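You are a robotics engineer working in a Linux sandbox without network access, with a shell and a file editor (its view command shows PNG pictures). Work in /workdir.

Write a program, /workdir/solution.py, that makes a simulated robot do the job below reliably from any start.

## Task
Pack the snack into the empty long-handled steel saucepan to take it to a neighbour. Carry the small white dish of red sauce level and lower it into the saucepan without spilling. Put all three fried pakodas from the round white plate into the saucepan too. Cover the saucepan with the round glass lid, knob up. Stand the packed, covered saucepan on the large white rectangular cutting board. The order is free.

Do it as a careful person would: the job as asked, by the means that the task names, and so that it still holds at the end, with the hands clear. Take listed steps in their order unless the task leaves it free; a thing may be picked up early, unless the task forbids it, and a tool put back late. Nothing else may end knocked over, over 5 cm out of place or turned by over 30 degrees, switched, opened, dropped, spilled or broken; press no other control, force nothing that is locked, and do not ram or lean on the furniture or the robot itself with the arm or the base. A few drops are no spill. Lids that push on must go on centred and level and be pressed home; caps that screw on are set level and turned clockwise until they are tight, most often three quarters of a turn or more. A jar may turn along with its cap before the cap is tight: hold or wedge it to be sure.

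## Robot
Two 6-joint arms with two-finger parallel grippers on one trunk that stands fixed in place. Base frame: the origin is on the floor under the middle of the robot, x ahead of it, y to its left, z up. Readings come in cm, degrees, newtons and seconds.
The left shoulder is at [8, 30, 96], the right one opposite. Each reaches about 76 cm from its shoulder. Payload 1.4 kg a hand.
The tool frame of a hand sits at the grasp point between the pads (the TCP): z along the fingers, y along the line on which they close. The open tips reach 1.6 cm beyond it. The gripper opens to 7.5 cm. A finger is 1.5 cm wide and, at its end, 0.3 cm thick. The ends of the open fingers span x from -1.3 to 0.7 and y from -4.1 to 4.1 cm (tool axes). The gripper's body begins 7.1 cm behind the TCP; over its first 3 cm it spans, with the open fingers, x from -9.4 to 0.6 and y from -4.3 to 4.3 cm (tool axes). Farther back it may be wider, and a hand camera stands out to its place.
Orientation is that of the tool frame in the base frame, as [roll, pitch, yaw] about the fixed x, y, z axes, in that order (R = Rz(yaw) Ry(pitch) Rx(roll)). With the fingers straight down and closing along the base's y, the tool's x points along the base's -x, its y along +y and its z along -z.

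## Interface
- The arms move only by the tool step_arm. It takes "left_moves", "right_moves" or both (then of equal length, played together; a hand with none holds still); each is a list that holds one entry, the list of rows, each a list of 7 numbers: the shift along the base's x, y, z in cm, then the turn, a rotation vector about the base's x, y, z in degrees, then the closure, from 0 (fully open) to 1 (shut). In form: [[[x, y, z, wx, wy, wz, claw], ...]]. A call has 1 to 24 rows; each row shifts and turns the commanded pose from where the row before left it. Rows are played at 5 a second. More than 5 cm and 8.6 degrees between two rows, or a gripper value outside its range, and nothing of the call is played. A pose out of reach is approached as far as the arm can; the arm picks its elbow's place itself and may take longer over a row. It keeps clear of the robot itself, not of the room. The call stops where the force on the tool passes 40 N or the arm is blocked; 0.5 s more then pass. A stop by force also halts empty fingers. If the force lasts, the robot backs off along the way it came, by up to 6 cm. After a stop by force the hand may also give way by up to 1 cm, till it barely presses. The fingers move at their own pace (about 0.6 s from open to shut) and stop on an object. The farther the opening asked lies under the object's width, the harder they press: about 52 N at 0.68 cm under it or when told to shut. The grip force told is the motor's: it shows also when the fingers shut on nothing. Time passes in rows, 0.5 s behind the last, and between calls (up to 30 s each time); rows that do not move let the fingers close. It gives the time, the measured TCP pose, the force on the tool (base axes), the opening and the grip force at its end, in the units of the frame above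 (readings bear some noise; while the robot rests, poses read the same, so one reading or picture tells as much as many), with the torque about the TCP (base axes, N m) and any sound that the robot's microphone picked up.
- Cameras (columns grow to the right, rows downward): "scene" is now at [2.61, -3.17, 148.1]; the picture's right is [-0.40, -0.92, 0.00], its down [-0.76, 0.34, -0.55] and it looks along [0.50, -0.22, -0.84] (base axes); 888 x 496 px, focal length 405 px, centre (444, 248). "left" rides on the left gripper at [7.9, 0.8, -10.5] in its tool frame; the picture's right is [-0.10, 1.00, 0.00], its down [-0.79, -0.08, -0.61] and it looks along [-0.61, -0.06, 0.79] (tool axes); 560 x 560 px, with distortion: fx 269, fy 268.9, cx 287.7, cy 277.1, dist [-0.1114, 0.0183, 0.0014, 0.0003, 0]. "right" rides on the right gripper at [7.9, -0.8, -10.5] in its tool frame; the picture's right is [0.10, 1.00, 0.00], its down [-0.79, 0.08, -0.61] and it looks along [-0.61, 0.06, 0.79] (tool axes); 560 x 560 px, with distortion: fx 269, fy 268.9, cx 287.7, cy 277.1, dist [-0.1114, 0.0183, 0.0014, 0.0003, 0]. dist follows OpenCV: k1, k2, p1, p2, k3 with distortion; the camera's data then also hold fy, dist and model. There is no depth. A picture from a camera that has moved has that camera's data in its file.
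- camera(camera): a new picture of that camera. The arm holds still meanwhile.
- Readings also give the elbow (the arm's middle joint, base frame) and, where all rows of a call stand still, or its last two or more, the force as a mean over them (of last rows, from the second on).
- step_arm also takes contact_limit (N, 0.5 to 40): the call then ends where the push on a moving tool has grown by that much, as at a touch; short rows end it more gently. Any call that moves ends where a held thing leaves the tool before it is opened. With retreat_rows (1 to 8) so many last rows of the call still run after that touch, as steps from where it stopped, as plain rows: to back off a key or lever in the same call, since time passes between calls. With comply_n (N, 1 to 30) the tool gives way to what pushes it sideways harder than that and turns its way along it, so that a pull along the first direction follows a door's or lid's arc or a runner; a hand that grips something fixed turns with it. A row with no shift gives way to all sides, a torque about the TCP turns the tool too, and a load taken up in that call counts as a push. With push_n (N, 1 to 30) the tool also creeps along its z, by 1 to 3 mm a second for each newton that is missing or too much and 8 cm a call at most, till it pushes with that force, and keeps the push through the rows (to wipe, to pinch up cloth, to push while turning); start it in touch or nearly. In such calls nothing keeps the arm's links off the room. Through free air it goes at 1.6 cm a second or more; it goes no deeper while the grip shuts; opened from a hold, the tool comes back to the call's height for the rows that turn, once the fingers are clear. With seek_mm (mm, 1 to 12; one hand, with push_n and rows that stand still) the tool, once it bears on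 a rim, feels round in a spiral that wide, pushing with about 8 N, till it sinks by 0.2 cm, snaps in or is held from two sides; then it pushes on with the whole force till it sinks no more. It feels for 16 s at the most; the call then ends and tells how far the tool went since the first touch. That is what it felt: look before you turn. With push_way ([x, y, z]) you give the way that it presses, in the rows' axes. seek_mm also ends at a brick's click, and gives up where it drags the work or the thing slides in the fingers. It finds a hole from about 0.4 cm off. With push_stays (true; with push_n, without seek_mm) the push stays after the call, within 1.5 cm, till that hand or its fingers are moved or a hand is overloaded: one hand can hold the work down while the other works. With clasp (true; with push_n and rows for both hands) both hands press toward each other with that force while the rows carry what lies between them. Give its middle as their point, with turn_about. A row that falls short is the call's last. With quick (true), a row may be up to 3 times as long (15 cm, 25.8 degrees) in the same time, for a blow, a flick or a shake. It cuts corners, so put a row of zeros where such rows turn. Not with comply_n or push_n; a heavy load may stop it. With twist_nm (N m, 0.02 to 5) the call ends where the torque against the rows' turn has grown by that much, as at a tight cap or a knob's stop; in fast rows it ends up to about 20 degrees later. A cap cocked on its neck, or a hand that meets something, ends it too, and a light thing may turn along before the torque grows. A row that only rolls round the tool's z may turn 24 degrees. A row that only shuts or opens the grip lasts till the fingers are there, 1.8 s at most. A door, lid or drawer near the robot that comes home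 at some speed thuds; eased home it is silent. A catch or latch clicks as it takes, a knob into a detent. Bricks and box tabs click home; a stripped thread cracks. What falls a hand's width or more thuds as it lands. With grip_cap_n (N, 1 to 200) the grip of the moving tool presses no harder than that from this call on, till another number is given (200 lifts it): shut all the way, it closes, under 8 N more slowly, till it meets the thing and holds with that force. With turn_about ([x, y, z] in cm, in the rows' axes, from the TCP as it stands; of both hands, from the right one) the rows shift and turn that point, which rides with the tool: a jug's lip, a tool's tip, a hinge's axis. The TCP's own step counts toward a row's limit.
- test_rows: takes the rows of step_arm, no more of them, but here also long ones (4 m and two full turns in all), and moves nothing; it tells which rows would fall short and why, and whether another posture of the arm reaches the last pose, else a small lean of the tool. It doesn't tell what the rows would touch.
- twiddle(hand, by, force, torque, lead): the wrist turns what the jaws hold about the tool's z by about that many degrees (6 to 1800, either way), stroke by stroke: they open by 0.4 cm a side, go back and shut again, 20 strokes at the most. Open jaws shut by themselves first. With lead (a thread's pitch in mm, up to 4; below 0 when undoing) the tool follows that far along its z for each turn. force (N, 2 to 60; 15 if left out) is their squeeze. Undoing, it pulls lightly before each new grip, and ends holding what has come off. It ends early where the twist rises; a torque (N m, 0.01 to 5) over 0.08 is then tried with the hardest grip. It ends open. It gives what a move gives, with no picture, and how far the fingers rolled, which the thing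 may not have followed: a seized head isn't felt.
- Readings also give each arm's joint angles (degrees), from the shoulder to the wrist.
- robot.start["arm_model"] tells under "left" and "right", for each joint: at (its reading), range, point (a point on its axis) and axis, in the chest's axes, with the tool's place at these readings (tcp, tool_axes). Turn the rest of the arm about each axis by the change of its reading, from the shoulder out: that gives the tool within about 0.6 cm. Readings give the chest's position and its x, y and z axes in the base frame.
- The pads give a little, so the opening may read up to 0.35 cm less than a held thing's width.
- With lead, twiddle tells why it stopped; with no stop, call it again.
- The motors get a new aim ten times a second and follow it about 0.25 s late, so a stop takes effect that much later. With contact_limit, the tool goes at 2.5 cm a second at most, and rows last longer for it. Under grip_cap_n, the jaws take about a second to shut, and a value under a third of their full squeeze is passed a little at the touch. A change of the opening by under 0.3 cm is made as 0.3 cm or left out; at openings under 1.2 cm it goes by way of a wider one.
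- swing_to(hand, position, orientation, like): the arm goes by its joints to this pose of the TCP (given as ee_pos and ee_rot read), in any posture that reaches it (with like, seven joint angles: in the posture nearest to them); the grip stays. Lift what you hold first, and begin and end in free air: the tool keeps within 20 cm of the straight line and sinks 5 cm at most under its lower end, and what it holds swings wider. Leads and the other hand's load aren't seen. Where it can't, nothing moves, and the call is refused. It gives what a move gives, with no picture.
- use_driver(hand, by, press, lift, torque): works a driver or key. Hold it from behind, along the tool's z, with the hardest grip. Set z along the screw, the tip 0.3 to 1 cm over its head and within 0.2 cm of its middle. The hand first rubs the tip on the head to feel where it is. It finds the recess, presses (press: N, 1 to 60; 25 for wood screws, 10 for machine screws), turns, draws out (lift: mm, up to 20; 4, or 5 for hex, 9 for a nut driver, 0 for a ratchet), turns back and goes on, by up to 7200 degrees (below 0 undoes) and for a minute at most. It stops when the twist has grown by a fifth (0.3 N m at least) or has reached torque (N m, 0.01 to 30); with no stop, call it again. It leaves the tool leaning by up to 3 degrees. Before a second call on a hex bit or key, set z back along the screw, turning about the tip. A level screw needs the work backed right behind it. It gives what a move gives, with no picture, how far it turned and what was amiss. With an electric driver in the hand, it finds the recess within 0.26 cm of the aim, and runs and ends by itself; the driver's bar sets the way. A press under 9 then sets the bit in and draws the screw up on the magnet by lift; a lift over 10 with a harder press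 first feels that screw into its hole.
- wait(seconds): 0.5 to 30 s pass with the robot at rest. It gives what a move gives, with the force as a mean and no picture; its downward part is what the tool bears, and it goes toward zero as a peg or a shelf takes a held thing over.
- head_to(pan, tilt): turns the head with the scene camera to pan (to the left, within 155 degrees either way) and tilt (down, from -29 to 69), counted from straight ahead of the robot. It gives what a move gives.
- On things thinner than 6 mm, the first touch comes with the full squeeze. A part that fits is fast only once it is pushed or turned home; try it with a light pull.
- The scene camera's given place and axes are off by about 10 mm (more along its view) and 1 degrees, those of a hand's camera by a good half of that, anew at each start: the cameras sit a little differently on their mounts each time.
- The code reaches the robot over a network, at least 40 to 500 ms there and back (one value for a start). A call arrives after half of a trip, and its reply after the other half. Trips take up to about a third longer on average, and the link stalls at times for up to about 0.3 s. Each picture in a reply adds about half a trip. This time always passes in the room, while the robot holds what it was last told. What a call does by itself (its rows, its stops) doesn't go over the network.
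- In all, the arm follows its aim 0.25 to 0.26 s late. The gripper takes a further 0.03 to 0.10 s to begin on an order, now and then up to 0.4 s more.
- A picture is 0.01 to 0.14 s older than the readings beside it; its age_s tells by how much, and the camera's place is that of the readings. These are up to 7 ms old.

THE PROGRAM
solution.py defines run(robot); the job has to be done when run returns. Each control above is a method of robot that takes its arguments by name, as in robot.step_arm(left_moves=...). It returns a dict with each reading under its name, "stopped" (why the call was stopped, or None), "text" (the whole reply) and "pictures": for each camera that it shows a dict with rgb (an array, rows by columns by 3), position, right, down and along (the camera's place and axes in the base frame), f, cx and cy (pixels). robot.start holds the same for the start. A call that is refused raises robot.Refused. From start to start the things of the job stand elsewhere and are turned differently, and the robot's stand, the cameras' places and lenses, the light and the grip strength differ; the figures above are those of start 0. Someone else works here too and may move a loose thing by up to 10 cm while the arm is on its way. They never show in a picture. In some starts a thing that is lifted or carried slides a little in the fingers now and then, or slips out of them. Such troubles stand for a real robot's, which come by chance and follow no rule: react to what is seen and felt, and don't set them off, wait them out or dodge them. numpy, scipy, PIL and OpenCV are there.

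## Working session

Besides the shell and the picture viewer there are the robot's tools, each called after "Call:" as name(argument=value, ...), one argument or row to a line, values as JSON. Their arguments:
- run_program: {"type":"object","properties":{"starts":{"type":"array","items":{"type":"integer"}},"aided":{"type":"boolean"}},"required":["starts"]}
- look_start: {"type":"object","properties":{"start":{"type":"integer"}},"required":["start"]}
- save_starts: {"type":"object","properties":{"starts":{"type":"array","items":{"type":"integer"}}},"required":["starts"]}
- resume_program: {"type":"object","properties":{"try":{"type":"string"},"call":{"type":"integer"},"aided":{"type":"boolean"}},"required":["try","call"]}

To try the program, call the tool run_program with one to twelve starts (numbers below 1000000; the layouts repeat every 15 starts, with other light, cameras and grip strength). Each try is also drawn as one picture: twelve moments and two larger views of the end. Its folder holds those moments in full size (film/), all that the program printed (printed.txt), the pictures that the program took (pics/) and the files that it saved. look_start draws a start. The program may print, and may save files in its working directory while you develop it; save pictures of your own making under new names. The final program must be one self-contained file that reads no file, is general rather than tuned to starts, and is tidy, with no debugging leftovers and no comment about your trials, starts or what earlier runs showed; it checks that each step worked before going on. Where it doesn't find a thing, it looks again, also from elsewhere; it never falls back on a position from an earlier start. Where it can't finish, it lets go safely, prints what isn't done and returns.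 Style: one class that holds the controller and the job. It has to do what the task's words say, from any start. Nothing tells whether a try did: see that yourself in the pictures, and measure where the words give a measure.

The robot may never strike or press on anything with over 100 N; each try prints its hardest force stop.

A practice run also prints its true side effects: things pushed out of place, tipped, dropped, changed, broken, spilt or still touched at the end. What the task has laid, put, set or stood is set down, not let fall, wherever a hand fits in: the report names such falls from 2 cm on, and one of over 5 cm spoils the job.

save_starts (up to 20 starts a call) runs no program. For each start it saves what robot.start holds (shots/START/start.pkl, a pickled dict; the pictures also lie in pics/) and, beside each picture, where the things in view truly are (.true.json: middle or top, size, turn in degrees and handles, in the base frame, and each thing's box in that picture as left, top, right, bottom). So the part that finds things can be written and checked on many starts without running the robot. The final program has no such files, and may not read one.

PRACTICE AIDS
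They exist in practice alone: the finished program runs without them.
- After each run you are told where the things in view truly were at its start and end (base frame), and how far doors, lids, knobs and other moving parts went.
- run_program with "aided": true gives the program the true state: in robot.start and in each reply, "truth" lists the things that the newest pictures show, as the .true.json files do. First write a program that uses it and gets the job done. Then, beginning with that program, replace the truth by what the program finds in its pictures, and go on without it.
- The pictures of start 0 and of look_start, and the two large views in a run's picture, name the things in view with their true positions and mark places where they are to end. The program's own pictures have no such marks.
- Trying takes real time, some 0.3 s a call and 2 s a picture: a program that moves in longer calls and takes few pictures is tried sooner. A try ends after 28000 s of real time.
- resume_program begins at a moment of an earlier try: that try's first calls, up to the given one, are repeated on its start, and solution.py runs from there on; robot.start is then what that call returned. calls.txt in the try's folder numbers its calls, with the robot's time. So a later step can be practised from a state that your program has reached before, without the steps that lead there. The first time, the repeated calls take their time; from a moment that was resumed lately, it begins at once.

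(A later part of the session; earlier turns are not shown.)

```bash
cd /workdir/dev; cat p1a_geom.py; cat sim.py
```

```text
"""Pack the sauce dish and the pakodas into the saucepan, stand it on the board and cover it.

Lengths are in cm and angles in radians unless a name or a comment says otherwise.
"""
from types import SimpleNamespace

import cv2
import numpy as np
from scipy.fft import fft2, ifft2, next_fast_len
from scipy.ndimage import gaussian_filter1d, map_coordinates, maximum_filter
from scipy.optimize import least_squares
from scipy.spatial.transform import Rotation

HANDS = ("left", "right")
SIDE = {"left": 1, "right": -1}
JOINTS = [0, 1, 3, 4, 5, 6]
UP = np.array([0.0, 0.0, 1.0])
DOWNWARD = np.diag([-1.0, 1.0, -1.0])
DEG = np.pi / 180

# Radius of each round thing's rim and the rim's height over its foot.
RIMS = {"pan": (8.92, 9.55), "dish": (4.27, 2.95), "plate": (9.96, 1.9), "lid": (9.0, 1.0), "board": (13.0, 1.1)}
DISH_INSIDE, DISH_BELLY, DISH_FOOT, SAUCE_RADIUS, SAUCE_DEPTH = 3.86, 3.1, 2.3, 3.57, 1.15
COUNTER_HEIGHT = 87.0
BOARD_SIZE = np.array([26.0, 38.0])
PAN_INSIDE, PAN_FLOOR, HANDLE_END = 8.0, 0.35, 25.5
# Distances along the handle from the middle of the saucepan, and its depth under the rim there.
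HANDLE_PROFILE = (10, 14, 19, 25), (1.8, 1.1, 0.85, 0.1)
PLATE_FLOOR = 0.6
PAKODA_RADIUS, PAKODA_MIDDLE = 1.7, 1.25
BATTER = 0.12
PAKODA_IN_HAND = np.array([-0.15, 0.0, 0.6])
PAKODAS = 3
# A pakoda held across its narrow side opens the jaws less than this; held otherwise it may pop out.
PAKODA_NARROW = 3.0
# The jaws close by at least this much when the flared rim of the saucepan slides down to their tips.
PAN_SLID = 0.14
KNOB_OVER_RIM, GLASS_RADIUS, LID_ON_PAN = 4.1, 7.9, 8.6
# A lid that misses its seat rides up on that side: by this many centimetres per radian of tilt.
MISS_PER_TILT = 9.7

# How a wall is pinched: its radius at the fingertips, their greatest depth under the rim, the depth
# at which the inner finger bears, and how far the rim stands out over the outer fingertip.
PINCHES = {"dish": SimpleNamespace(radius=3.9, depth=1.0, bearing=0.1, flare=0.18),
           "pan": SimpleNamespace(radius=8.1, depth=4.1, bearing=0.8, flare=0.58)}
# For each grip: the opening and the height of the approach, the squeeze (N), the openings at which
# the thing counts as held, how far the jaws open to let go, the way per row of a carry, the height
# of the first lift, how closely the loaded arm is steered, how far the thing may slide in the
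# fingers, and the room it wants round it.
GRIPS = {"dish": SimpleNamespace(gap=2.2, height=2.8, force=60, widths=(0.1, 0.9), parting=1.3, pace=1.3,
                                 hover=2.3, within=0.4, slide=1.7, room=1.0),
         "pan": SimpleNamespace(gap=4.0, height=5.7, force=60, widths=(0.4, 1.4), parting=2.6, pace=1.3,
                                hover=4.0, within=1.0, slide=3.4, room=2.5),
         "lid": SimpleNamespace(gap=7.0, height=3.0, force=60, widths=(3.3, 4.5), parting=2.8, pace=2.0,
                                hover=2.0, within=0.3, slide=2.0, room=1.0),
         "pakoda": SimpleNamespace(gap=5.4, height=3.5, force=3, widths=(1.9, 3.9), parting=0.8, pace=2.5,
                                   hover=2.5, within=0.4, slide=1.4)}
PACKING_DISTANCE = 48.0
MOST_SETBACKS = 16
# Words by which a stop tells that a load moved in the fingers, or that the arm stalled.
SHIFTED, STALLED = "left the tool", "blocked"
TURNS = np.arange(-120, 121, 8) * DEG

# Sections through a finger: tool z, tool x of its slanted edge, and its thickness.
FINGER = np.array([[1.6, -0.9, 0.3], [0, -2.4, 0.65], [-1.8, -4.1, 1.3], [-2.8, -5.3, 1.7],
                   [-3.6, -6.6, 2.05], [-4.6, -9.4, 2.45], [-6.4, -9.4, 2.7]])
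FINGERTIP, FINGER_LENGTH = np.array([0.7, 0.0, 1.6]), 8.7
# Corners of the left hand's fingers in the tool frame with the jaws shut, and the way each
# moves as they open: the two tips, the two outer heels and the end of the rack.
FINGER_CORNERS = np.array([[0.65, 0.17, 1.6], [0.65, -0.17, 1.6], [0.41, 2.53, -6.6],
                           [0.73, -2.39, -6.08], [0.64, -3.39, -6.36]])
FINGER_SIDES = np.array([1, -1, 1, -1, 1])

# Layout of the estimated state: joint offsets, the head camera's error, the counter's height,
# the places of the things, and the part of a hand's pose error that is new in every picture.
STATE = {"left": np.arange(0, 6), "right": np.arange(6, 12), "scene": np.arange(12, 18),
         "counter": np.arange(18, 19), "pan": np.arange(19, 21), "dish": np.arange(21, 23),
         "plate": np.arange(23, 25), "lid": np.arange(25, 27), "play": np.arange(27, 33),
         "board": np.arange(33, 36)}
STATE_SIZE = 36
PLAY = np.array([0.15, 0.15, 0.2, 0.5 * DEG, 0.5 * DEG, 0.3 * DEG])


class Setback(Exception):
    """A step went wrong in a way that may be put right by looking again and repeating it."""


def needed(plan, name):
    if plan is None:
        raise Setback(f"there is no way to carry the {name} to its place")
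    return plan


# ---------------------------------------------------------------------------- geometry

def grid(*ranges):
    return [part.ravel() for part in np.meshgrid(*ranges, indexing="ij")]


def degrees(first, last, step):
    return np.arange(first, last + step / 2, step) * DEG


def turn(vectors):
    """Rotation matrices of rotation vectors."""
    vectors = np.asarray(vectors, float)
    if vectors.ndim == 1:
        return cv2.Rodrigues(vectors)[0]
    return Rotation.from_rotvec(vectors.reshape(-1, 3)).as_matrix().reshape(vectors.shape + (3,))


def turns(axes, *angles):
    """Rotation matrices of turns about these axes, each carried along by the turns before it."""
    angles = np.stack(np.broadcast_arrays(*angles), -1)
    return Rotation.from_euler(axes, angles.reshape(-1, 3)).as_matrix().reshape(angles.shape + (3,))


def turn_between(start, end):
    """Rotation vectors, in base axes, that take orientations to others."""
    change = end @ np.swapaxes(start, -1, -2)
    return Rotation.from_matrix(change.reshape(-1, 3, 3)).as_rotvec().reshape(change.shape[:-1])


def nearest_rotation(matrix):
    u, _, vt = np.linalg.svd(np.asarray(matrix, float))
    return u @ vt


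def heading(angle):
    return np.stack([np.cos(angle), np.sin(angle), np.zeros(np.shape(angle))], -1)


def bearing(vector):
    return np.arctan2(vector[..., 1], vector[..., 0])


def wrap(angle):
    return (angle + np.pi) % (2 * np.pi) - np.pi


def flat(vector):
    return np.hypot(vector[..., 0], vector[..., 1])


def length(vector):
    return np.linalg.norm(vector, axis=-1)


def at_height(point, z):
    return np.array([point[0], point[1], z])


def placed(points, position, rot):
    """Points of a body at one pose or at many."""
    return position[..., None, :] + points @ np.swapaxes(rot, -1, -2)


def leaning(azimuth, tilt, roll=0.0):
    """Tool orientation: fingers down, rolled about the vertical, then leaned toward an azimuth."""
    return turns("ZYZ", azimuth, -tilt, roll) @ DOWNWARD


def carried(position, rot, start, end, angle):
    """The tool pose after what it holds has gone from one place to another, turning about the vertical."""
    spin = turns("ZYZ", angle, 0, 0)
    return end + (spin @ (position - start)[..., None])[..., 0], spin @ rot


def between(positions, rots, steps):
    """Poses along paths that run straight from key pose to key pose."""
    if steps == 1 or positions.shape[1] == 1:
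        return positions, rots
    shares = np.arange(steps)[:, None] / steps
    inner = positions[:, :-1, None] + shares * np.diff(positions, axis=1)[:, :, None]
    turned = turn(shares * turn_between(rots[:, :-1], rots[:, 1:])[:, :, None]) @ rots[:, :-1, None]
    return (np.hstack([inner.reshape(len(rots), -1, 3), positions[:, -1:]]),
            np.hstack([turned.reshape(len(rots), -1, 3, 3), rots[:, -1:]]))


def straight_rows(start, end, pace):
    """Rows of shifts and turns (degrees) from one pose to another, slower at both ends."""
    way = np.r_[end[0] - start[0], turn_between(start[1], end[1]) / DEG]
    count = max(length(way[:3]) / pace, length(way[3:]) / min(3.5 * pace, 8.0))
    speeds = np.ones(1) if count < 0.7 else np.r_[0.4, np.ones(int(np.ceil(count - 0.8))), 0.4]
    return list(np.outer(speeds / speeds.sum(), way)) if count > 0.02 else []


def circle(radius, count=72):
    return radius * heading(np.linspace(0, 2 * np.pi, count, endpoint=False))


def pinch_pose(name, rim, azimuth, side, tilt):
    """The tool pose that pinches the left (side 1) or right (-1) wall of a vessel, with the
    fingers flat on the wall and leaning toward an azimuth."""
    pinch = PINCHES[name]
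    depth = np.minimum(pinch.depth, FINGER_LENGTH * np.cos(tilt) - 1.4)
    rise, width = depth - pinch.bearing, FINGERTIP[0] - FINGER[0, 1]
    front = np.minimum(rise / np.tan(tilt),
                       width * np.cos(tilt) + (rise - width * np.sin(tilt)) * np.tan(43 * DEG - tilt))
    ahead = np.asarray((rise * np.tan(tilt) - front) / 2)[..., None] * heading(azimuth)
    rot = turns("ZXY", azimuth, -side * np.arctan(pinch.flare / depth), -tilt) @ DOWNWARD
    tip = rim + pinch.radius * heading(azimuth + side * np.pi / 2) + ahead - np.multiply.outer(depth, UP)
    return tip - rot @ FINGERTIP, rot


# ---------------------------------------------------------------------------- arms

def read_arm(model, chest):
    axes = np.array(model["axis"], float)[JOINTS]
    axes /= length(axes)[:, None]
    points = np.array(model["point"])[JOINTS] + chest
    tcp, tool = np.array(model["tcp"]) + chest, nearest_rotation(np.array(model["tool_axes"]).T)
    wrist = points[5] + axes[5] * ((points[4] - points[5]) @ axes[5])
    return SimpleNamespace(at=np.array(model["at"])[JOINTS] * DEG, limits=np.array(model["range"])[JOINTS] * DEG,
                           points=points, axes=axes, tcp=tcp, tool=tool, wrist=(tcp - wrist) @ tool,
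                           links=length(np.diff([*points[1:4], wrist], axis=0)))


def forward(arm, joints):
    """Tool position, tool orientation, Jacobian and the joints' places at these joint angles."""
    rot, shift, axes, points = np.eye(3), np.zeros(3), [], []
    for axis, point, angle in zip(arm.axes, arm.points, joints - arm.at):
        axes.append(rot @ axis)
        points.append(rot @ point + shift)
        rot = rot @ turn(axis * angle)
        shift = points[-1] - rot @ point
    tcp = rot @ arm.tcp + shift
    return tcp, rot @ arm.tool, np.hstack([np.cross(axes, tcp - np.array(points)), axes]).T, points


def inverse(arm, position, rot, joints):
    """Joint angles nearest to a tool pose, and by how much they miss it."""
    scale = np.array([1, 1, 1, 20, 20, 20.0])
    for _ in range(40):
        tcp, tool, jacobian, _ = forward(arm, joints)
        miss = scale * np.r_[position - tcp, turn_between(tool, rot)]
        if length(miss) < 0.01:
            break
        jacobian = jacobian * scale[:, None]
        step = np.linalg.solve(jacobian.T @ jacobian + np.eye(6), jacobian.T @ miss)
        moved = np.clip(joints + step * min(1, 0.5 / np.abs(step).max()), *arm.limits.T)
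        if np.abs(moved - joints).max() < 1e-4:
            break
        joints = moved
    return joints, length(miss)


def posture(arm, position, rot):
    """For tool poses: the distance from shoulder to wrist, and the wrist's pitch, yaw and roll."""
    upper, fore, short = arm.links
    wrist = position - rot @ arm.wrist - arm.points[0]
    out = heading(bearing(wrist))
    along = rot[..., 2]
    lean = np.arctan2((along * out).sum(-1), -along[..., 2])
    shoulder = arm.points[1] - arm.points[0]
    ahead = flat(wrist) - flat(shoulder) - short * np.sin(lean)
    above = wrist[..., 2] - shoulder[2] + short * np.cos(lean)
    span = np.hypot(ahead, above)
    slope = np.arctan2(above, ahead) - np.arccos(np.clip((fore ** 2 + span ** 2 - upper ** 2) / (2 * fore * span), -1, 1))
    across = out * np.cos(lean)[..., None] + UP * np.sin(lean)[..., None]
    return (span, slope - lean, np.arcsin(np.clip(np.cross(out, along)[..., 2], -1, 1)),
            np.arccos(np.clip(-(rot[..., 0] * across).sum(-1), -1, 1)))


def reach_to_spare(arm, offsets, position, rot):
    """How far tool poses lie inside the range in which the arm moves steadily, with the elbow
    well bent and the wrist off its stops; 5 degrees at the wrist count as a centimetre."""
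    upper, fore, _ = arm.links
    span, pitch, yaw, roll = posture(arm, position, rot)
    known_span, known_pitch = posture(arm, arm.tcp, arm.tool)[:2]
    known_bend = np.arccos((known_span ** 2 - upper ** 2 - fore ** 2) / (2 * upper * fore))
    least_bend = max(known_bend - arm.at[2] + offsets[2] + 37 * DEG, 16 * DEG)
    longest = np.sqrt(upper ** 2 + fore ** 2 + 2 * upper * fore * np.cos(least_bend))
    pitch = pitch - known_pitch + arm.at[3] - offsets[3]
    wrist = np.min([arm.limits[3, 1] - np.abs(pitch), 75 * DEG - np.abs(yaw), arm.limits[5, 1] - 3 * DEG - roll], axis=0)
    return np.min([longest - span, span - 24, wrist / (5 * DEG) - 1], axis=0)


# ---------------------------------------------------------------------------- clearance

def spaced(first, last, spacing):
    return np.linspace(first, last, int(np.ceil(abs(last - first) / spacing)) + 1)


def hand_points(gap, mount, spacing):
    """Points on the outside of the fingers, the gripper's body and its camera, in the tool frame."""
    points = []
    for z in np.r_[spaced(1.6, -4.6, spacing), -6.4]:
        edge, thick = (np.interp(-z, -FINGER[:, 0], FINGER[:, k]) for k in (1, 2))
        for x in spaced(FINGERTIP[0], edge, spacing):
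            y = gap / 2 + (thick if z < -4.5 else np.interp(x, [edge, edge / 2], [min(thick, 0.6), thick]))
            points += [[x, y, z], [x, -y, z]]
    points += [[x, y, -7.1] for x in spaced(-9.4, 0.6, spacing) for y in (-4.3, 4.3)]
    points += [[x, y, z] for x, z in ((-9.4, -6.4), (0.6, -7.1), (-1.3, -16)) for y in spaced(-4.3, 4.3, spacing)]
    points += [[x, 0, -11.5] for x in spaced(-1, 7, spacing)]
    camera = np.stack(grid([-1.3, 0, 1.3], [-1.3, 1.3], [0, -1.3, -2.6]), 1) @ mount.axes + mount.position
    return np.vstack([points, camera])


def fingertip_rise(points, rots, margin):
    """How much higher than usual a hand must be at a pakoda to keep a margin over the floor."""
    return np.maximum(margin - PAKODA_MIDDLE - ((points - PAKODA_IN_HAND) @ rots[:, 2].T).min(axis=0), 0)


def thing_points(name, handle=0.0):
    """Points on the outside of a thing, from the middle of its rim or, for a pakoda, from its own."""
    if name == "pakoda":
        return np.vstack([circle(PAKODA_RADIUS, 12), -PAKODA_MIDDLE * UP])
    radius, height = RIMS[name]
    points = np.vstack([circle(radius, 24), circle(DISH_FOOT if name == "dish" else 8.2, 24) - height * UP])
    if name == "dish":
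        points = np.vstack([points, circle(DISH_BELLY, 24) - (height - PAKODA_MIDDLE) * UP, -height * UP])
    if name == "pan":
        points = np.vstack([points, np.outer(spaced(11, HANDLE_END, 2), heading(handle)) - 1.5 * UP])
    return points


def upright(middle, radius, top, hollow=-np.inf, end=None):
    """An obstacle that stands on the counter: a disc, a ring, or a bar from its middle to an end."""
    return SimpleNamespace(middle=middle[:2], radius=radius, top=top, hollow=hollow,
                           run=None if end is None else (end - middle)[:2])


def clearance(points, obstacles, enough=3.5):
    """The least distance of a body's points from the obstacles; negative where they overlap."""
    def radial(x, y):
        x, y = x - float(thing.middle[0]), y - float(thing.middle[1])
        if thing.run is not None:
            run_x, run_y = map(float, thing.run)
            share = np.clip((x * run_x + y * run_y) / (run_x ** 2 + run_y ** 2), 0, 1)
            x, y = x - share * run_x, y - share * run_y
        return np.sqrt(x * x + y * y)

    x, y, z = np.moveaxis(points.reshape(-1, *points.shape[-2:]), 2, 0).astype(np.float32, order="C")
    middle_x, middle_y, lowest = x.mean(axis=1), y.mean(axis=1), z.min(axis=1)
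    size = np.sqrt((x - middle_x[:, None]) ** 2 + (y - middle_y[:, None]) ** 2).max(axis=1)
    least = np.full(len(x), enough)
    for thing in obstacles:
        near = np.maximum(radial(middle_x, middle_y) - size - thing.radius, lowest - thing.top) < least
        if near.any():
            away, over = radial(x[near], y[near]), z[near] - float(thing.top)
            aside = np.maximum(thing.hollow - away, away - thing.radius)
            distance = np.sqrt(np.maximum(aside, 0) ** 2 + np.maximum(over, 0) ** 2) + np.minimum(np.maximum(aside, over), 0)
            least[near] = np.minimum(least[near], distance.min(axis=1))
    return least.reshape(points.shape[:-2])


# kinematic stand-in for the robot: checks the planning on all layouts
exec(open('off.py').read())
import lay,time,traceback
START=pickle.load(open('../shots/0/start.pkl','rb'));MOUNT=V.load(10)['mount'];PIC=V.load(10)['log'][0]['pic']
class Kin:
    def __init__(s):
        s.start=START;s.r={k:v for k,v in START.items() if k!='pictures'};s.t=0;s.calls=0
    def step_arm(s,**kw):
        b=s.b;s.calls+=1
        for h in HANDS:
            if h+'_moves' not in kw: continue
            p,R=b.read_pose(h);q=b.joints(h);rows=np.array(kw[h+'_moves'][0])
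            assert length(rows[:,:3]).max()<=5 and length(rows[:,3:6]).max()<=8.6
            for row in rows:
                p=p+row[:3];R=turn(row[3:6]*DEG)@R;q,miss=inverse(b.arm[h],p,R,q)
                if miss>.3: s.log.append(f'MISS{miss:.1f}')
                s.elbow=min(s.elbow,q[2]/DEG)
            p,R=forward(b.arm[h],q)[:2];J=np.zeros(7);J[JOINTS]=q/DEG;g=7.5*(1-rows[-1,6])
            s.r={**s.r,h+'_ee_pos':p,h+'_ee_rot':Rotation.from_matrix(R).as_euler('xyz',degrees=True),h+'_joint angles':J,h+'_finger_gap':g if g>0 else s.width,'stopped':None}
        s.t+=len(rows)*.2+.9
        return s.r
    def head_to(s,**k): return s.r
    class Refused(Exception): pass
class Sim(SnackPacker):
    def __init__(s,l,off=None):
        r=Kin();SnackPacker.__init__(s,r);r.b=s;r.log=[];r.elbow=180;s.mount=MOUNT
        for h in HANDS:
            v=read_picture(PIC);v.hidden=cv2.dilate(MOUNT[h].masks[max(MOUNT[h].masks)],np.ones((15,15)))>0;MOUNT[h].view=v
            if off is not None: s.state[STATE[h]]=off
        for n in ('pan','dish','plate','lid','board'): s.state[STATE[n][:2]]=l[n];s.forget(n,.3)
        s.handle=l['handle']*DEG;s.loose=[s.pakoda_level(p) for p in l['pakodas']]
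    def calibrate_mount(s,h): return True
    def prepare(s):
        s.move_both({h:(at_height(s.pose(h)[0],103),leaning(s.radial(h,s.pose(h)[0]),25*DEG)) for h in HANDS});s.move_both({h:s.park_pose(h) for h in HANDS})
    def survey(s): pass
    def see_loose(s,v): pass
    def calibrate(s): pass
    def picture(s,c): return None
    def find(s,v,n): return s.place_of(n)
    def sight(s,v,n,**k): return s.place_of(n)
    def sight_all(s,v,n): return s.place_of(n)
    def see_pakodas(s,v,known,*a): return known
    def land(s,p,R): s.move(s.held.hand,p,R);return 0
    def recover(s): raise RuntimeError('setback')
    def travel(s,h,p,R,*a):
        try: SnackPacker.travel(s,h,p,R,*a)
        except Setback:
            a,A=s.pose(h);print('TRAVEL',a,np.array(posture(s.arm[h],a,A))/[1,DEG,DEG,DEG],p,np.array(posture(s.arm[h],p,R))/[1,DEG,DEG,DEG],s.spare(h,a,A),s.spare(h,p,R),length(turn_between(A,R))/DEG,traceback.extract_stack()[-2].name);raise
    def look(s,h,pts,rots):
        SnackPacker.look(s,h,pts,rots);p,R=s.pose(h);m=s.mount[h];e=p+R@m.position;d=e-pts.mean(0)
        if VERB: s.robot.log.append(f'(see {s.in_view(m.view,e,m.axes@R.T,pts).mean():.2f} el{np.degrees(np.arctan2(d[2],flat(d))):.0f} d{length(d):.0f})')
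    def take(s,h,n,planner):
        s.robot.width={'dish':.3,'pan':.7,'lid':3.9,'pakoda':2.8}[n];SnackPacker.take(s,h,n,planner)
        g=s.held.grasp;R=g.rots[0];p=g.positions[0]
        if n=='pakoda': s.robot.log.append(f'\n   take th{np.degrees(np.arccos(-R[2,2])):.0f} close{wrap(2*bearing(R[:,1]))/2/DEG:.0f} ytilt{np.degrees(R[2,1]):.0f} z{p[2]:.1f} sp{s.spare(h,p,R):.1f}')
        if n!='pakoda': s.robot.log.append(f'\n   {n} th{np.degrees(np.arccos(-R[2,2])):.0f} sw{wrap(bearing(R[:,2])-s.radial(h,p))/DEG:.0f} sp{s.spare(h,p,R):.1f}')
    def set_down(s,planner,target=None):
        h,n=s.held.hand,s.held.name;pl=planner()
        if pl is not None and n!='pakoda':
            P=np.array([k[0] for k in pl.keys])[None];R=np.array([k[1] for k in pl.keys])[None];P,R=between(P,R,5)
            room=clearance(placed(hand_points(s.gap(h)+GRIPS[n].parting,s.mount[h],.6),P,R),s.obstacles('floors','counter',*s.parts(n))).min()
            d=pl.spot-s.rim('pan');w=f'r{flat(d):.1f}@{wrap(bearing(d)-s.radial(h,s.rim("pan")))/DEG:.0f}' if target=='pan' else f'{pl.spot[:2].round(1)} d{s.distance("left" if target!="board" else h,pl.spot):.1f}'
            s.robot.log.append(f'-> {w} room{room:.1f} sp{s.spare(h,P,R).min():.1f} sc{pl.score:.1f}')
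        SnackPacker.set_down(s,planner,target)
VERB='v' in sys.argv
LID={1:[44.5,-49.5]}
if __name__=='__main__':
  for k in eval(sys.argv[1]):
    l=lay.layout(k);b=Sim(l);t=time.time()
    try: b.do_job()
    except RuntimeError: pass
    except Exception: traceback.print_exc()
    print(k,f'd{flat(l["pan"]-[8,30]):.1f} hd{l["handle"]} T{b.robot.t:.0f} calls{b.robot.calls} elbow{b.robot.elbow:.0f} cpu{time.time()-t:.0f}',*b.robot.log)
```

```bash
cd /workdir/dev; cat p2_core.py p4_look.py
```

```text
class SnackPacker:
    """The controller of both arms and the job that they do."""

    def __init__(self, robot):
        self.robot = robot
        self.reading = robot.start
        chest = np.array(robot.start["chest position"], float)
        self.arm = {hand: read_arm(robot.start["arm_model"][hand], chest) for hand in HANDS}
        self.claw = dict.fromkeys(HANDS, 0.0)
        self.mount = {}
        self.base = dict.fromkeys(RIMS, 0.0)
        self.tilt = dict.fromkeys(GRIPS, np.zeros(3))
        self.handle, self.narrow = 0.0, 0j
        self.loose, self.packed, self.lookalikes, self.delivered = [], [], None, 0
        self.held = self.head = None
        self.way_out = dict.fromkeys(HANDS, ())
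        self.state = np.zeros(STATE_SIZE)
        self.state[STATE["counter"]] = COUNTER_HEIGHT
        self.cov = np.eye(STATE_SIZE)
        self.forget("scene", [0.8, 0.8, 1.5, DEG, DEG, DEG])
        self.forget("counter", 0.5)
        for name in RIMS:
            self.forget(name, 30.0)
        for hand in HANDS:
            arm = self.arm[hand]
            working = inverse(arm, arm.points[1] + [46, 0, 0], leaning(0, 25 * DEG), arm.at)[0]
            shift = forward(arm, working)[2][:3] / 0.5
            self.cov[np.ix_(STATE[hand], STATE[hand])] = np.linalg.inv(np.eye(6) / (3.5 * DEG) ** 2 + shift.T @ shift)

    # ------------------------------------------------------------------------ estimates

    def forget(self, name, spread):
        """Make a part of the state as uncertain as given, and independent of the rest."""
        index = STATE[name]
        self.cov[index, :] = self.cov[:, index] = 0
        self.cov[index, index] = np.square(spread)

    def known(self, name):
        return bool(self.cov[STATE[name][0], STATE[name][0]] < 10 ** 2)

    @property
    def counter(self):
        return self.state[STATE["counter"]][0]

    def rim(self, name, state=None):
        """The middle of a thing's rim."""
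        state = self.state if state is None else state
        return np.r_[state[STATE[name][:2]], state[STATE["counter"]] + self.base[name] + RIMS[name][1]]

    @property
    def pan_floor(self):
        return self.counter + self.base["pan"] + PAN_FLOOR

    @property
    def covered(self):
        return self.base["lid"] > LID_ON_PAN - 1

    def lid_seat(self):
        return self.resting("lid", self.rim("pan"), self.base["pan"] + LID_ON_PAN)[0]

    def as_it_lies(self, name, positions, rots):
        """Tool poses meant for a level thing, tipped along with it."""
        tipped, middle = turn(self.tilt[name]), self.place_of(name)
        return middle + (positions - middle) @ tipped.T, tipped @ rots

    def place_of(self, name):
        """The middle of a thing's rim, or of the pakoda whose turn it is."""
        return self.loose[0] if name == "pakoda" else self.rim(name)

    def board_axes(self):
        """The directions of the board's depth, away from the robot, and of its width."""
        yaw = self.state[STATE["board"]][2]
        return heading(yaw), heading(yaw + np.pi / 2)

    def on_board(self, points):
        """How far points lie inside the board's edges."""
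        return (BOARD_SIZE / 2 - np.abs((points - self.rim("board")) @ np.array(self.board_axes()).T)).min(axis=-1)

    def in_pan(self, point):
        return bool(flat(point - self.rim("pan")) < PAN_INSIDE - 1)

    def support(self, name, place):
        """The height over the counter of what bears a thing at a place."""
        if name == "lid" and flat(place - self.rim("pan")) < 5:
            return self.base["pan"] + LID_ON_PAN
        if name in ("dish", "pakoda") and self.in_pan(place):
            return self.base["pan"] + PAN_FLOOR
        if name in ("dish", "pakoda") and flat(place - self.rim("plate")) < RIMS["plate"][0]:
            return self.base["plate"] + PLATE_FLOOR
        return RIMS["board"][1] if name != "board" and self.known("board") and self.on_board(place) > 0 else 0.0

    def pakoda_level(self, place):
        """The middle of a pakoda that lies at a place."""
        return at_height(place, self.counter + self.support("pakoda", place) + PAKODA_MIDDLE)

    def note_move(self, name, was, place, angle=0.0):
        """Bring the estimates up to date with the move of a thing and of what lies in it or on it."""
        def borne(point):
            return name in ("pan", "plate") and flat(point - was) < RIMS[name][0] - 1

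        def along(point):
            return carried(point, np.eye(3), was, place, angle)[0]

        if name == "pakoda":
            self.loose.pop(0)
            (self.packed if self.in_pan(place) else self.loose).append(self.pakoda_level(place))
            return
        self.state[STATE[name][:2]] = place[:2]
        self.base[name], self.tilt[name] = self.support(name, place), np.zeros(3)
        for other in ("dish", "lid"):
            if borne(self.rim(other)) and self.base[other] > 0:
                self.note_move(other, self.rim(other), along(self.rim(other)))
                self.forget(other, 0.6)
        for places in (self.loose, self.packed):
            places[:] = [self.pakoda_level(along(point)) if borne(point) else point for point in places]
        if name == "pan":
            self.handle = wrap(self.handle + angle)

    def joints(self, hand):
        return np.array(self.reading[hand + "_joint angles"])[JOINTS] * DEG

    def read_pose(self, hand):
        return (np.array(self.reading[hand + "_ee_pos"], float),
                Rotation.from_euler("xyz", self.reading[hand + "_ee_rot"], degrees=True).as_matrix())

    def exact_joints(self, hand):
        """The joint readings, refined by the finer reading of the tool's pose."""
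        return inverse(self.arm[hand], *self.read_pose(hand), self.joints(hand))[0]

    def pose(self, hand):
        """The tool's true pose as far as it is known."""
        return forward(self.arm[hand], self.exact_joints(hand) + self.state[STATE[hand]])[:2]

    def in_reach(self, points):
        """Whether points lie in the arms' reach and not among the things behind the board's middle."""
        behind = ((points - self.rim("board")) @ self.board_axes()[0] > 2) & (self.on_board(points) < -1)
        near = np.min([flat(points - arm.points[1]) for arm in self.arm.values()], axis=0) < 78
        return near & ~(behind & self.known("board"))

    def gap(self, hand):
        return self.reading[hand + "_finger_gap"]

    # ------------------------------------------------------------------------ seeing

    def picture(self, camera):
        view = read_picture(self.robot.camera(camera=camera)["pictures"][camera])
        view.camera, view.given = camera, (view.position, view.axes)
        if camera in self.mount:
            view.joints = self.exact_joints(camera)
            view.hidden = self.gripper_mask(camera)
        if camera in self.mount or camera == "scene":
            self.forget("play", PLAY)
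            self.state[STATE["play"]] = 0
            view.position, view.axes = self.camera_pose(view, self.state)
        hidden = np.zeros(view.grey.shape, np.uint8)
        for shape in self.own_shapes(camera):
            points = (shape - view.position) @ view.axes.T
            if points[:, 2].max() > 0.5:
                pixels = np.clip(to_pixels(view, points[points[:, 2] > 0.5]), -3000, 3000).astype(np.int32)
                cv2.fillConvexPoly(hidden, cv2.convexHull(pixels), 1)
        view.hidden = view.hidden | (cv2.dilate(hidden, np.ones((7, 7))) > 0)
        return view

    def own_shapes(self, camera):
        """Clouds of points round what the robot itself puts in a camera's way."""
        shapes = [placed(self.held.points, *self.pose(self.held.hand))] if self.held else []
        ball = np.vstack([circle(1, 8) @ np.roll(np.eye(3), k, axis=0) for k in range(3)])
        for hand in self.mount if camera == "scene" else ():
            tcp, tool, _, joints = forward(self.arm[hand], self.exact_joints(hand) + self.state[STATE[hand]])
            body, lens = tcp + tool @ [-3, 0, -8], tcp + tool @ self.mount[hand].position
            links = [(joints[1], joints[2], 6), (joints[2], joints[3], 5), (joints[3], body, 5),
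                     (body, tcp + tool @ [-1, 0, -2], 4), (tcp - 12 * tool[:, 2], lens, 1.8)]
            shapes += [np.vstack([start + radius * ball, end + radius * ball]) for start, end, radius in links]
        return shapes

    def camera_pose(self, view, state):
        error = state[STATE[view.camera]]
        if view.camera == "scene":
            position, axes = view.given
            return position + error[:3] @ axes, turn(error[3:]) @ axes
        tcp, tool = forward(self.arm[view.camera], view.joints + error)[:2]
        play, mount = state[STATE["play"]], self.mount[view.camera]
        tool = turn(play[3:]) @ tool
        return tcp + play[:3] + tool @ mount.position, mount.axes @ tool.T

    def gripper_mask(self, hand):
        """The pixels that the hand's own gripper hides at its present opening."""
        masks = self.mount[hand].masks
        nearest = min(masks, key=lambda gap: abs(gap - self.gap(hand)))
        width = 5 + 2 * int(12 * abs(nearest - self.gap(hand)))
        return cv2.dilate(masks[nearest], np.ones((5, width))) > 0

    def calibrate_mount(self, hand):
        """Fit the hand camera's mount to a picture of the open fingers; tell whether it fits well."""
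        view = self.picture(hand)
        tcp, tool = self.read_pose(hand)
        position, axes = view.given
        mount = fit_mount(view, SIDE[hand], self.gap(hand), (position - tcp) @ tool, axes @ tool)
        mount.masks = {self.gap(hand): gripper_outline(view)[0]}
        mount.view = view
        view.hidden = cv2.dilate(mount.masks[self.gap(hand)], np.ones((15, 15))) > 0
        self.mount[hand] = mount
        return mount.good

    def candidates(self, view, name, near, within):
        """Values of a thing's state at which its outline shows in a picture, the best first."""
        middle, cell = at_height(near, self.rim(name)[2]), 0.5 if name == "board" else 0.25
        if name == "board":
            shapes = [(silhouette(name, np.zeros(3), yaw), [yaw]) for yaw in degrees(-85, 90, 5)]
        else:
            middle -= SAUCE_DEPTH * UP * (name == "dish")
            radius = SAUCE_RADIUS - 0.2 if name == "dish" else RIMS[name][0]
            shapes = [(circle(radius * scale, 144), []) for scale in (0.92, 0.96, 1.0, 1.04, 1.08)]
        plan = plan_view(view, name, middle, within + flat(shapes[-1][0]).max() + 2, cell)
        responses = outline_responses(plan, [outline for outline, _ in shapes])
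        response = responses.max(axis=0) * (flat(plan.points - middle) < within) * (self.in_reach(plan.points) | (name == "board"))
        return [np.r_[plan.points[cell][:2], shapes[responses[:, cell[0], cell[1]].argmax()][1]]
                for cell in peaks(response, int(2 / plan.cell), 0.08)[:40] if looks_like(view, name, plan.points[cell])]

    def outline(self, view, name, state):
        """A thing's outline in a camera's axes, if the state is as given."""
        position, axes = self.camera_pose(view, state)
        eye = position - self.rim(name, state)
        return (silhouette(name, eye, *state[STATE[name][2:]]) - eye) @ axes.T

    def fit_thing(self, view, name, guess, mean, cov, spans=None):
        spans = spans or ((6, 4, 3, 2) if view.camera == "scene" else (12, 8, 5, 3, 3))
        free = np.r_[STATE[view.camera], STATE["counter"], STATE[name], STATE["play"][:6 * (view.camera in HANDS)]]
        return fit_outline(view, name, lambda state: self.outline(view, name, state), guess, mean, cov, free, spans)

    def fit_in_place(self, view, name, guess=None, spans=None):
        """Fit a thing's outline, taking it to be where it was."""
        index, cov = STATE[name][:2], self.cov.copy()
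        cov[index, index] += 0.1 ** 2
        return self.fit_thing(view, name, self.state if guess is None else guess, self.state, cov, spans)

    def search(self, view, name, near, within):
        """The best fit of a thing's outline anywhere near a place in a picture, or None."""
        index = STATE[name]
        loose = self.cov.copy()
        loose[index, :] = loose[:, index] = 0
        loose[index, index] = 100.0

        def fit_from(place):
            guess = self.state.copy()
            guess[index] = place
            return self.fit_thing(view, name, guess, guess, loose)

        def good(fit):
            position, axes = self.camera_pose(view, fit.state)
            fitted = SimpleNamespace(**{**vars(view), "position": position, "axes": axes})
            return fit.support > 0.4 and fit.match > 0.58 and looks_like(fitted, name, self.rim(name, fit.state))

        fits = [fit_from(place) for place in self.candidates(view, name, near, within)[:4]]
        best = max(fits, key=lambda fit: fit.support, default=None)
        if best and best.match < 0.8:
            fits += [fit_from(best.state[index] + np.pad(nudge[:2], (0, len(index) - 2))) for nudge in circle(0.8, 5)]
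        return max(filter(good, fits), key=lambda fit: fit.support, default=None)

    def sight(self, view, name, near=None, within=13.0):
        """Find a thing in a picture and update all estimates with it. At the place where the
        thing was, a part of its outline will do; elsewhere most of it has to show.

        Gives the middle of its rim as it lies relative to that camera, or None if it isn't seen.
        """
        index, was = STATE[name], self.rim(name)
        fit, moved = self.fit_in_place(view, name), False
        if not self.known(name) or fit.match < 0.8 or fit.support < 0.5:
            other = self.search(view, name, was if near is None else near, within)
            if other and not (self.known(name) and other.support < fit.support + 0.1 and fit.match > 0.6):
                jump = other.state[index] - self.state[index]
                spread = (other.cov + self.cov)[np.ix_(index, index)]
                moved = flat(jump) > 3 or jump @ np.linalg.solve(spread, jump) > 3.5 * len(index)
                fit = other if moved else self.fit_in_place(view, name, other.state, (3, 3))
            elif not self.known(name) or fit.support < 0.11 or fit.match < max(0.45, 0.9 - 1.5 * fit.support):
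                return None
            elif fit.support < 0.33 or fit.match < 0.55:
                return was
        self.state, self.cov = fit.state, fit.cov
        if moved and name == "lid" and self.covered:
            shift, self.state[index] = self.rim(name) - was, was[:2]
            self.note_move("pan", self.rim("pan"), self.rim("pan") + shift)
        elif moved:
            self.note_move(name, was, self.rim(name))
        view.position, view.axes = self.camera_pose(view, self.state)
        return self.as_felt(view, self.rim(name))

    def as_felt(self, view, point):
        """Where to send the tool for a point seen in a picture: the hand's play is taken out."""
        if view.camera == "scene":
            return point
        state = self.state.copy()
        state[STATE["play"]] = 0
        position, axes = self.camera_pose(view, state)
        return position + (view.axes @ (point - view.position)) @ axes

    def in_view(self, view, eyes, axes, points):
        """Which points a camera shows from one pose or from many, with the saucepan's wall in the way."""
        rays = points - eyes[..., None, :]
        seen = visible(view, to_pixels(view, rays @ np.swapaxes(axes, -1, -2)))
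        pan = self.rim("pan")
        to_rim = np.clip((points[:, 2] + 0.5 - pan[2]) / np.minimum(rays[..., 2], -0.1), 0, 1)[..., None]
        inside = [flat(points - share * to_rim * rays - pan) < 8.4 for share in np.linspace(0, 1, 5)]
        return seen & (np.all(inside, axis=0) | ~np.any(inside, axis=0))

    def see_pakodas(self, view, known, middle, radius):
        """The pakodas that a picture shows round a point, and those known ones that it can't show."""
        found = [self.as_felt(view, place) for place in find_pakodas(view, middle, radius)]
        return found + [place for place in known if all(flat(place - other) > 2.5 for other in found) and
                        (flat(place - middle) > radius or
                         not self.in_view(view, view.position, view.axes, place + circle(1.3, 6)).all())]

    def see_loose(self, view):
        """Find the pakodas on the plate and, while some are missing, those that lie astray. What
        looked like a pakoda elsewhere at the very first look is left alone."""
        plate = self.pakoda_level(self.rim("plate"))
        self.loose = self.see_pakodas(view, [], plate, 9.0)
        around = self.see_pakodas(view, [], plate - PLATE_FLOOR * UP, 36.0)
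        if self.lookalikes is None:
            self.lookalikes = [place for place in around if flat(place - plate) > RIMS["plate"][0] + 1]
        for place in around:
            if (len(self.loose) + len(self.packed) < PAKODAS and self.in_reach(place)
                    and flat(place - self.rim("pan")) > RIMS["pan"][0]
                    and self.in_view(view, view.position, view.axes, place[None]).all()
                    and all(flat(place - other) > 3 for other in self.lookalikes + self.loose)):
                self.loose.append(self.pakoda_level(place))

    def sight_cover(self, view):
        """Find how the lid lies on the saucepan. Its tilt tells where the saucepan is beneath it."""
        fit = fit_band(view, "lid", self.lid_seat())
        if fit.support < 0.5:
            return None
        place, (rise, *tilt) = self.as_felt(view, self.lid_seat() + fit.state[:3]), fit.state[2:]
        self.state[STATE["lid"]], self.base["lid"] = place[:2], self.base["pan"] + LID_ON_PAN + max(rise, 0)
        self.tilt["lid"] = np.r_[tilt, 0] * (length(tilt) + max(rise, 0) * 4 * DEG > 3.4 * DEG)
        if self.tilt["lid"].any():
            miss = np.cross(UP, self.tilt["lid"]) * max(MISS_PER_TILT, 1 / length(tilt))
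            self.state[STATE["pan"]] = (place - miss)[:2]
        return self.rim("lid")

    def sight_dish(self, view):
        """Find the dish by its sauce or, where that lies askew, by its rim, which also shows how it leans."""
        self.note_move("dish", self.rim("dish"), self.rim("dish"))
        fit = fit_band(view, "dish", self.rim("dish")) if self.fit_in_place(view, "dish").match < 0.8 else None
        if fit is None or fit.support < 0.6:
            return self.sight(view, "dish")
        place, tilt = self.as_felt(view, self.rim("dish") + fit.state[:3]), fit.state[3:]
        self.state[STATE["dish"]], self.tilt["dish"] = place[:2], np.r_[tilt, 0] * (length(tilt) > 4 * DEG)
        self.base["dish"] += DISH_FOOT * length(self.tilt["dish"])
        return at_height(place, self.rim("dish")[2])

    def find(self, view, name):
        """Where a picture shows a thing, at or near the place where it was; None if it doesn't."""
        if name == "lid" and self.covered and view.camera in HANDS:
            return self.sight_cover(view)
        if name == "dish" and view.camera in HANDS:
            return self.sight_dish(view)
        if name != "pakoda":
            return self.sight(view, name)
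        was = self.loose[0]
        found = self.see_pakodas(view, [], was, 3.0)
        if not found:
            return None
        self.loose[0] = min(found, key=lambda place: flat(place - was))
        self.narrow = 0.6 * self.narrow + narrow_side(view, self.loose[0])
        return self.loose[0]

    def sight_all(self, view, first):
        """Find one thing in a picture, then refine the estimates with the others that it shows
        well; gives the place of the first."""
        place = self.find(view, first)
        for name in [name for name in RIMS if name != first and not (self.covered and name in ("pan", "lid"))]:
            eye = view.position - self.rim(name)
            outline = self.rim(name) + silhouette(name, eye, *self.state[STATE[name][2:]])
            if length(eye) < min(45, 2 * eye[2]) and self.in_view(view, view.position, view.axes, outline).mean() > 0.75:
                fit = self.fit_in_place(view, name)
                if fit.match > 0.8 and fit.support > 0.5:
                    self.state, self.cov = fit.state, fit.cov
        return place
    # ------------------------------------------------------------------------ looking round

    def prepare(self):
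        """Raise the hands, fit each hand camera's mount against the bright wall, and clear the view."""
        starts = {hand: self.pose(hand)[0] for hand in HANDS}
        self.move_both({hand: (at_height(start, self.counter + 16), leaning(self.radial(hand, start), 25 * DEG))
                        for hand, start in starts.items()})
        waiting = HANDS
        for azimuth, tilt in ((0, 105), (0, 120), (25, 110), (-15, 95)):
            self.move_both({hand: (np.array([40.0, SIDE[hand] * 32.0, self.counter + 32]),
                                   leaning(SIDE[hand] * azimuth * DEG, tilt * DEG)) for hand in waiting})
            waiting = [hand for hand in waiting if not self.calibrate_mount(hand)]
            if not waiting:
                break
        for gap in (4.5, 2.5, 0.4):
            self.claw = dict.fromkeys(HANDS, 1 - gap / 7.5)
            self.play({hand: [np.zeros(6)] * 3 for hand in HANDS})
            for hand in HANDS:
                self.mount[hand].masks[self.gap(hand)] = gripper_outline(self.picture(hand))[0]
        self.claw = dict.fromkeys(HANDS, 0.0)
        self.move_both({hand: self.park_pose(hand) for hand in HANDS})

    def survey(self):
        """Find everything with the head camera, turning the head where something doesn't show."""
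        missing = ["board", "plate", "pan", "dish", "lid"]
        as_before = 0.15 * self.known("pan") * (np.abs(wrap(degrees(0, 359, 1) - self.handle)) < 25 * DEG)
        for pan, tilt in ((-8, 52), (-20, 47), (10, 56), (-35, 55)):
            if (pan, tilt) != self.head:
                self.head, self.reading = (pan, tilt), self.robot.head_to(pan=pan, tilt=tilt)
            view = self.picture("scene")
            for name in list(missing):
                if self.shut_in(name) or self.sight_anywhere(view, name):
                    missing.remove(name)
                    if name == "pan" and not self.shut_in(name):
                        self.note_handle(view, as_before)
                    if name == "plate":
                        plate_view = view
            if not missing:
                self.see_loose(plate_view)
                return view
        raise Setback("nowhere in view: " + ", ".join(missing))

    def sight_anywhere(self, view, name):
        """Look for a thing near its last place, then all over the counter, then on the saucepan."""
        if self.known(name) and self.sight(view, name) is not None:
            return True
        last = self.base[name]
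        for self.base[name] in (0.0, self.base["pan"] + LID_ON_PAN)[:1 + (name == "lid")]:
            if self.sight(view, name, np.array([52.0, -10.0]), 60) is not None:
                return True
        self.base[name] = last
        return False

    def shut_in(self, name):
        """Whether the saucepan's wall or its lid hides a thing from the head."""
        if name == "dish":
            return self.known(name) and self.in_pan(self.rim(name))
        return name == "pan" and self.covered

    def note_handle(self, view, earlier):
        """Take the handle to point where a picture and earlier scores together say."""
        self.handle = wrap((handle_scores(view, self.rim("pan")) + earlier).argmax() * DEG)

    def look(self, hand, points, rots):
        """Take a picture from where the hand camera sees points best, with the tool turned much
        like one of the given orientations."""
        mount, middle = self.mount[hand], points.mean(axis=0)
        which, untilt, swing, rise, distance = grid(np.arange(len(rots)), degrees(0, 30, 10), degrees(-20, 20, 20),
                                                    degrees(25, 85, 10), [15, 19, 23, 28, 34])
        rots = turn(untilt[:, None] * heading(bearing(rots[which, :, 2]) + np.pi / 2)) @ rots[which]
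        axes = mount.axes @ np.swapaxes(rots, 1, 2)
        eyes = middle + distance[:, None] * (np.outer(np.sin(rise), UP)
                                             - np.cos(rise)[:, None] * heading(bearing(axes[:, 2]) + swing))
        positions = eyes - rots @ mount.position
        liking = (12 * self.in_view(mount.view, eyes, axes, points).mean(axis=1) - 0.06 * distance - 1.5 * untilt
                  + 2.5 * np.minimum(rise, 55 * DEG) - 0.3 * length(turn_between(self.pose(hand)[1], rots)))
        scores = self.rate(hand, [(positions, rots)], liking, self.body(hand, 7.5), self.obstacles(), 3.0, 1.0)
        if np.isinf(scores.max()):
            raise Setback(f"the {hand} hand has no place to look from")
        self.travel(hand, positions[scores.argmax()], rots[scores.argmax()])
        return self.picture(hand)

    def look_at(self, hand, name, rot=None, roll=0.0):
        """Find a thing with a hand camera, from other sides too if need be; gives the picture."""
        for swing in (0, 25 * DEG, -25 * DEG):
            middle = self.place_of(name)
            facing = leaning(self.radial(hand, middle) + swing, 40 * DEG, roll) if rot is None or swing else rot
            view = self.look(hand, middle + circle(3.0 if name == "pakoda" else RIMS[name][0] + 1.5, 16), facing[None])
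            place = self.sight_all(view, name)
            if place is not None and name == "pan" and flat(place - middle) > 3.5:
                break
            if place is not None:
                return view
        raise Setback(f"the {name} isn't where it was")

    def calibrate(self):
        """Learn the offsets of each arm's joints from views of the same things in unlike postures."""
        scores = 0
        for hand, nearest in (("left", "plate"), ("right", "lid")):
            for name, roll in ((nearest, -60), (nearest, 60), ("pan", 0)):
                view = self.look_at(hand, name, roll=SIDE[hand] * roll * DEG)
                scores = scores + handle_scores(view, self.rim("pan"))
            self.park(hand)
        self.note_handle(self.survey(), scores)

    def look_into_pan(self, hand):
        """Find the saucepan and the pakodas in it."""
        floor = at_height(self.rim("pan"), self.pan_floor + PAKODA_MIDDLE)
        points = np.vstack([floor + circle(6.0, 20), floor + circle(3.0, 8), self.rim("pan") + circle(9.5, 10)])
        view = self.look(hand, points, leaning(self.radial(hand, floor), 30 * DEG, degrees(-100, 100, 25)))
        if self.sight(view, "pan") is None or flat(self.rim("pan") - floor) > 2.5:
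            raise Setback("the saucepan isn't where it was")
        self.packed = self.see_pakodas(view, self.packed, self.pakoda_level(self.rim("pan")), 6.8)
        return view

    def check_place(self, hand, name):
        """Where a thing is now, by the hand camera or else by the head; None if neither shows it.
        At the lid's knob the hand camera sits too low to tell. The head is the coarser one, so
        only a clear move counts."""
        was = self.place_of(name)
        if "lid" not in (name, self.held and self.held.name):
            place = self.find(self.picture(hand), name)
            if place is not None or name == "pakoda":
                return place
        before = self.state.copy(), self.cov.copy(), dict(self.base), dict(self.tilt)
        place = self.find(self.picture("scene"), name)
        if place is not None and flat(place - was) < (3.0 if self.covered and name == "lid" else 1.5):
            (self.state, self.cov, self.base, self.tilt), place = before, was
        return place
```

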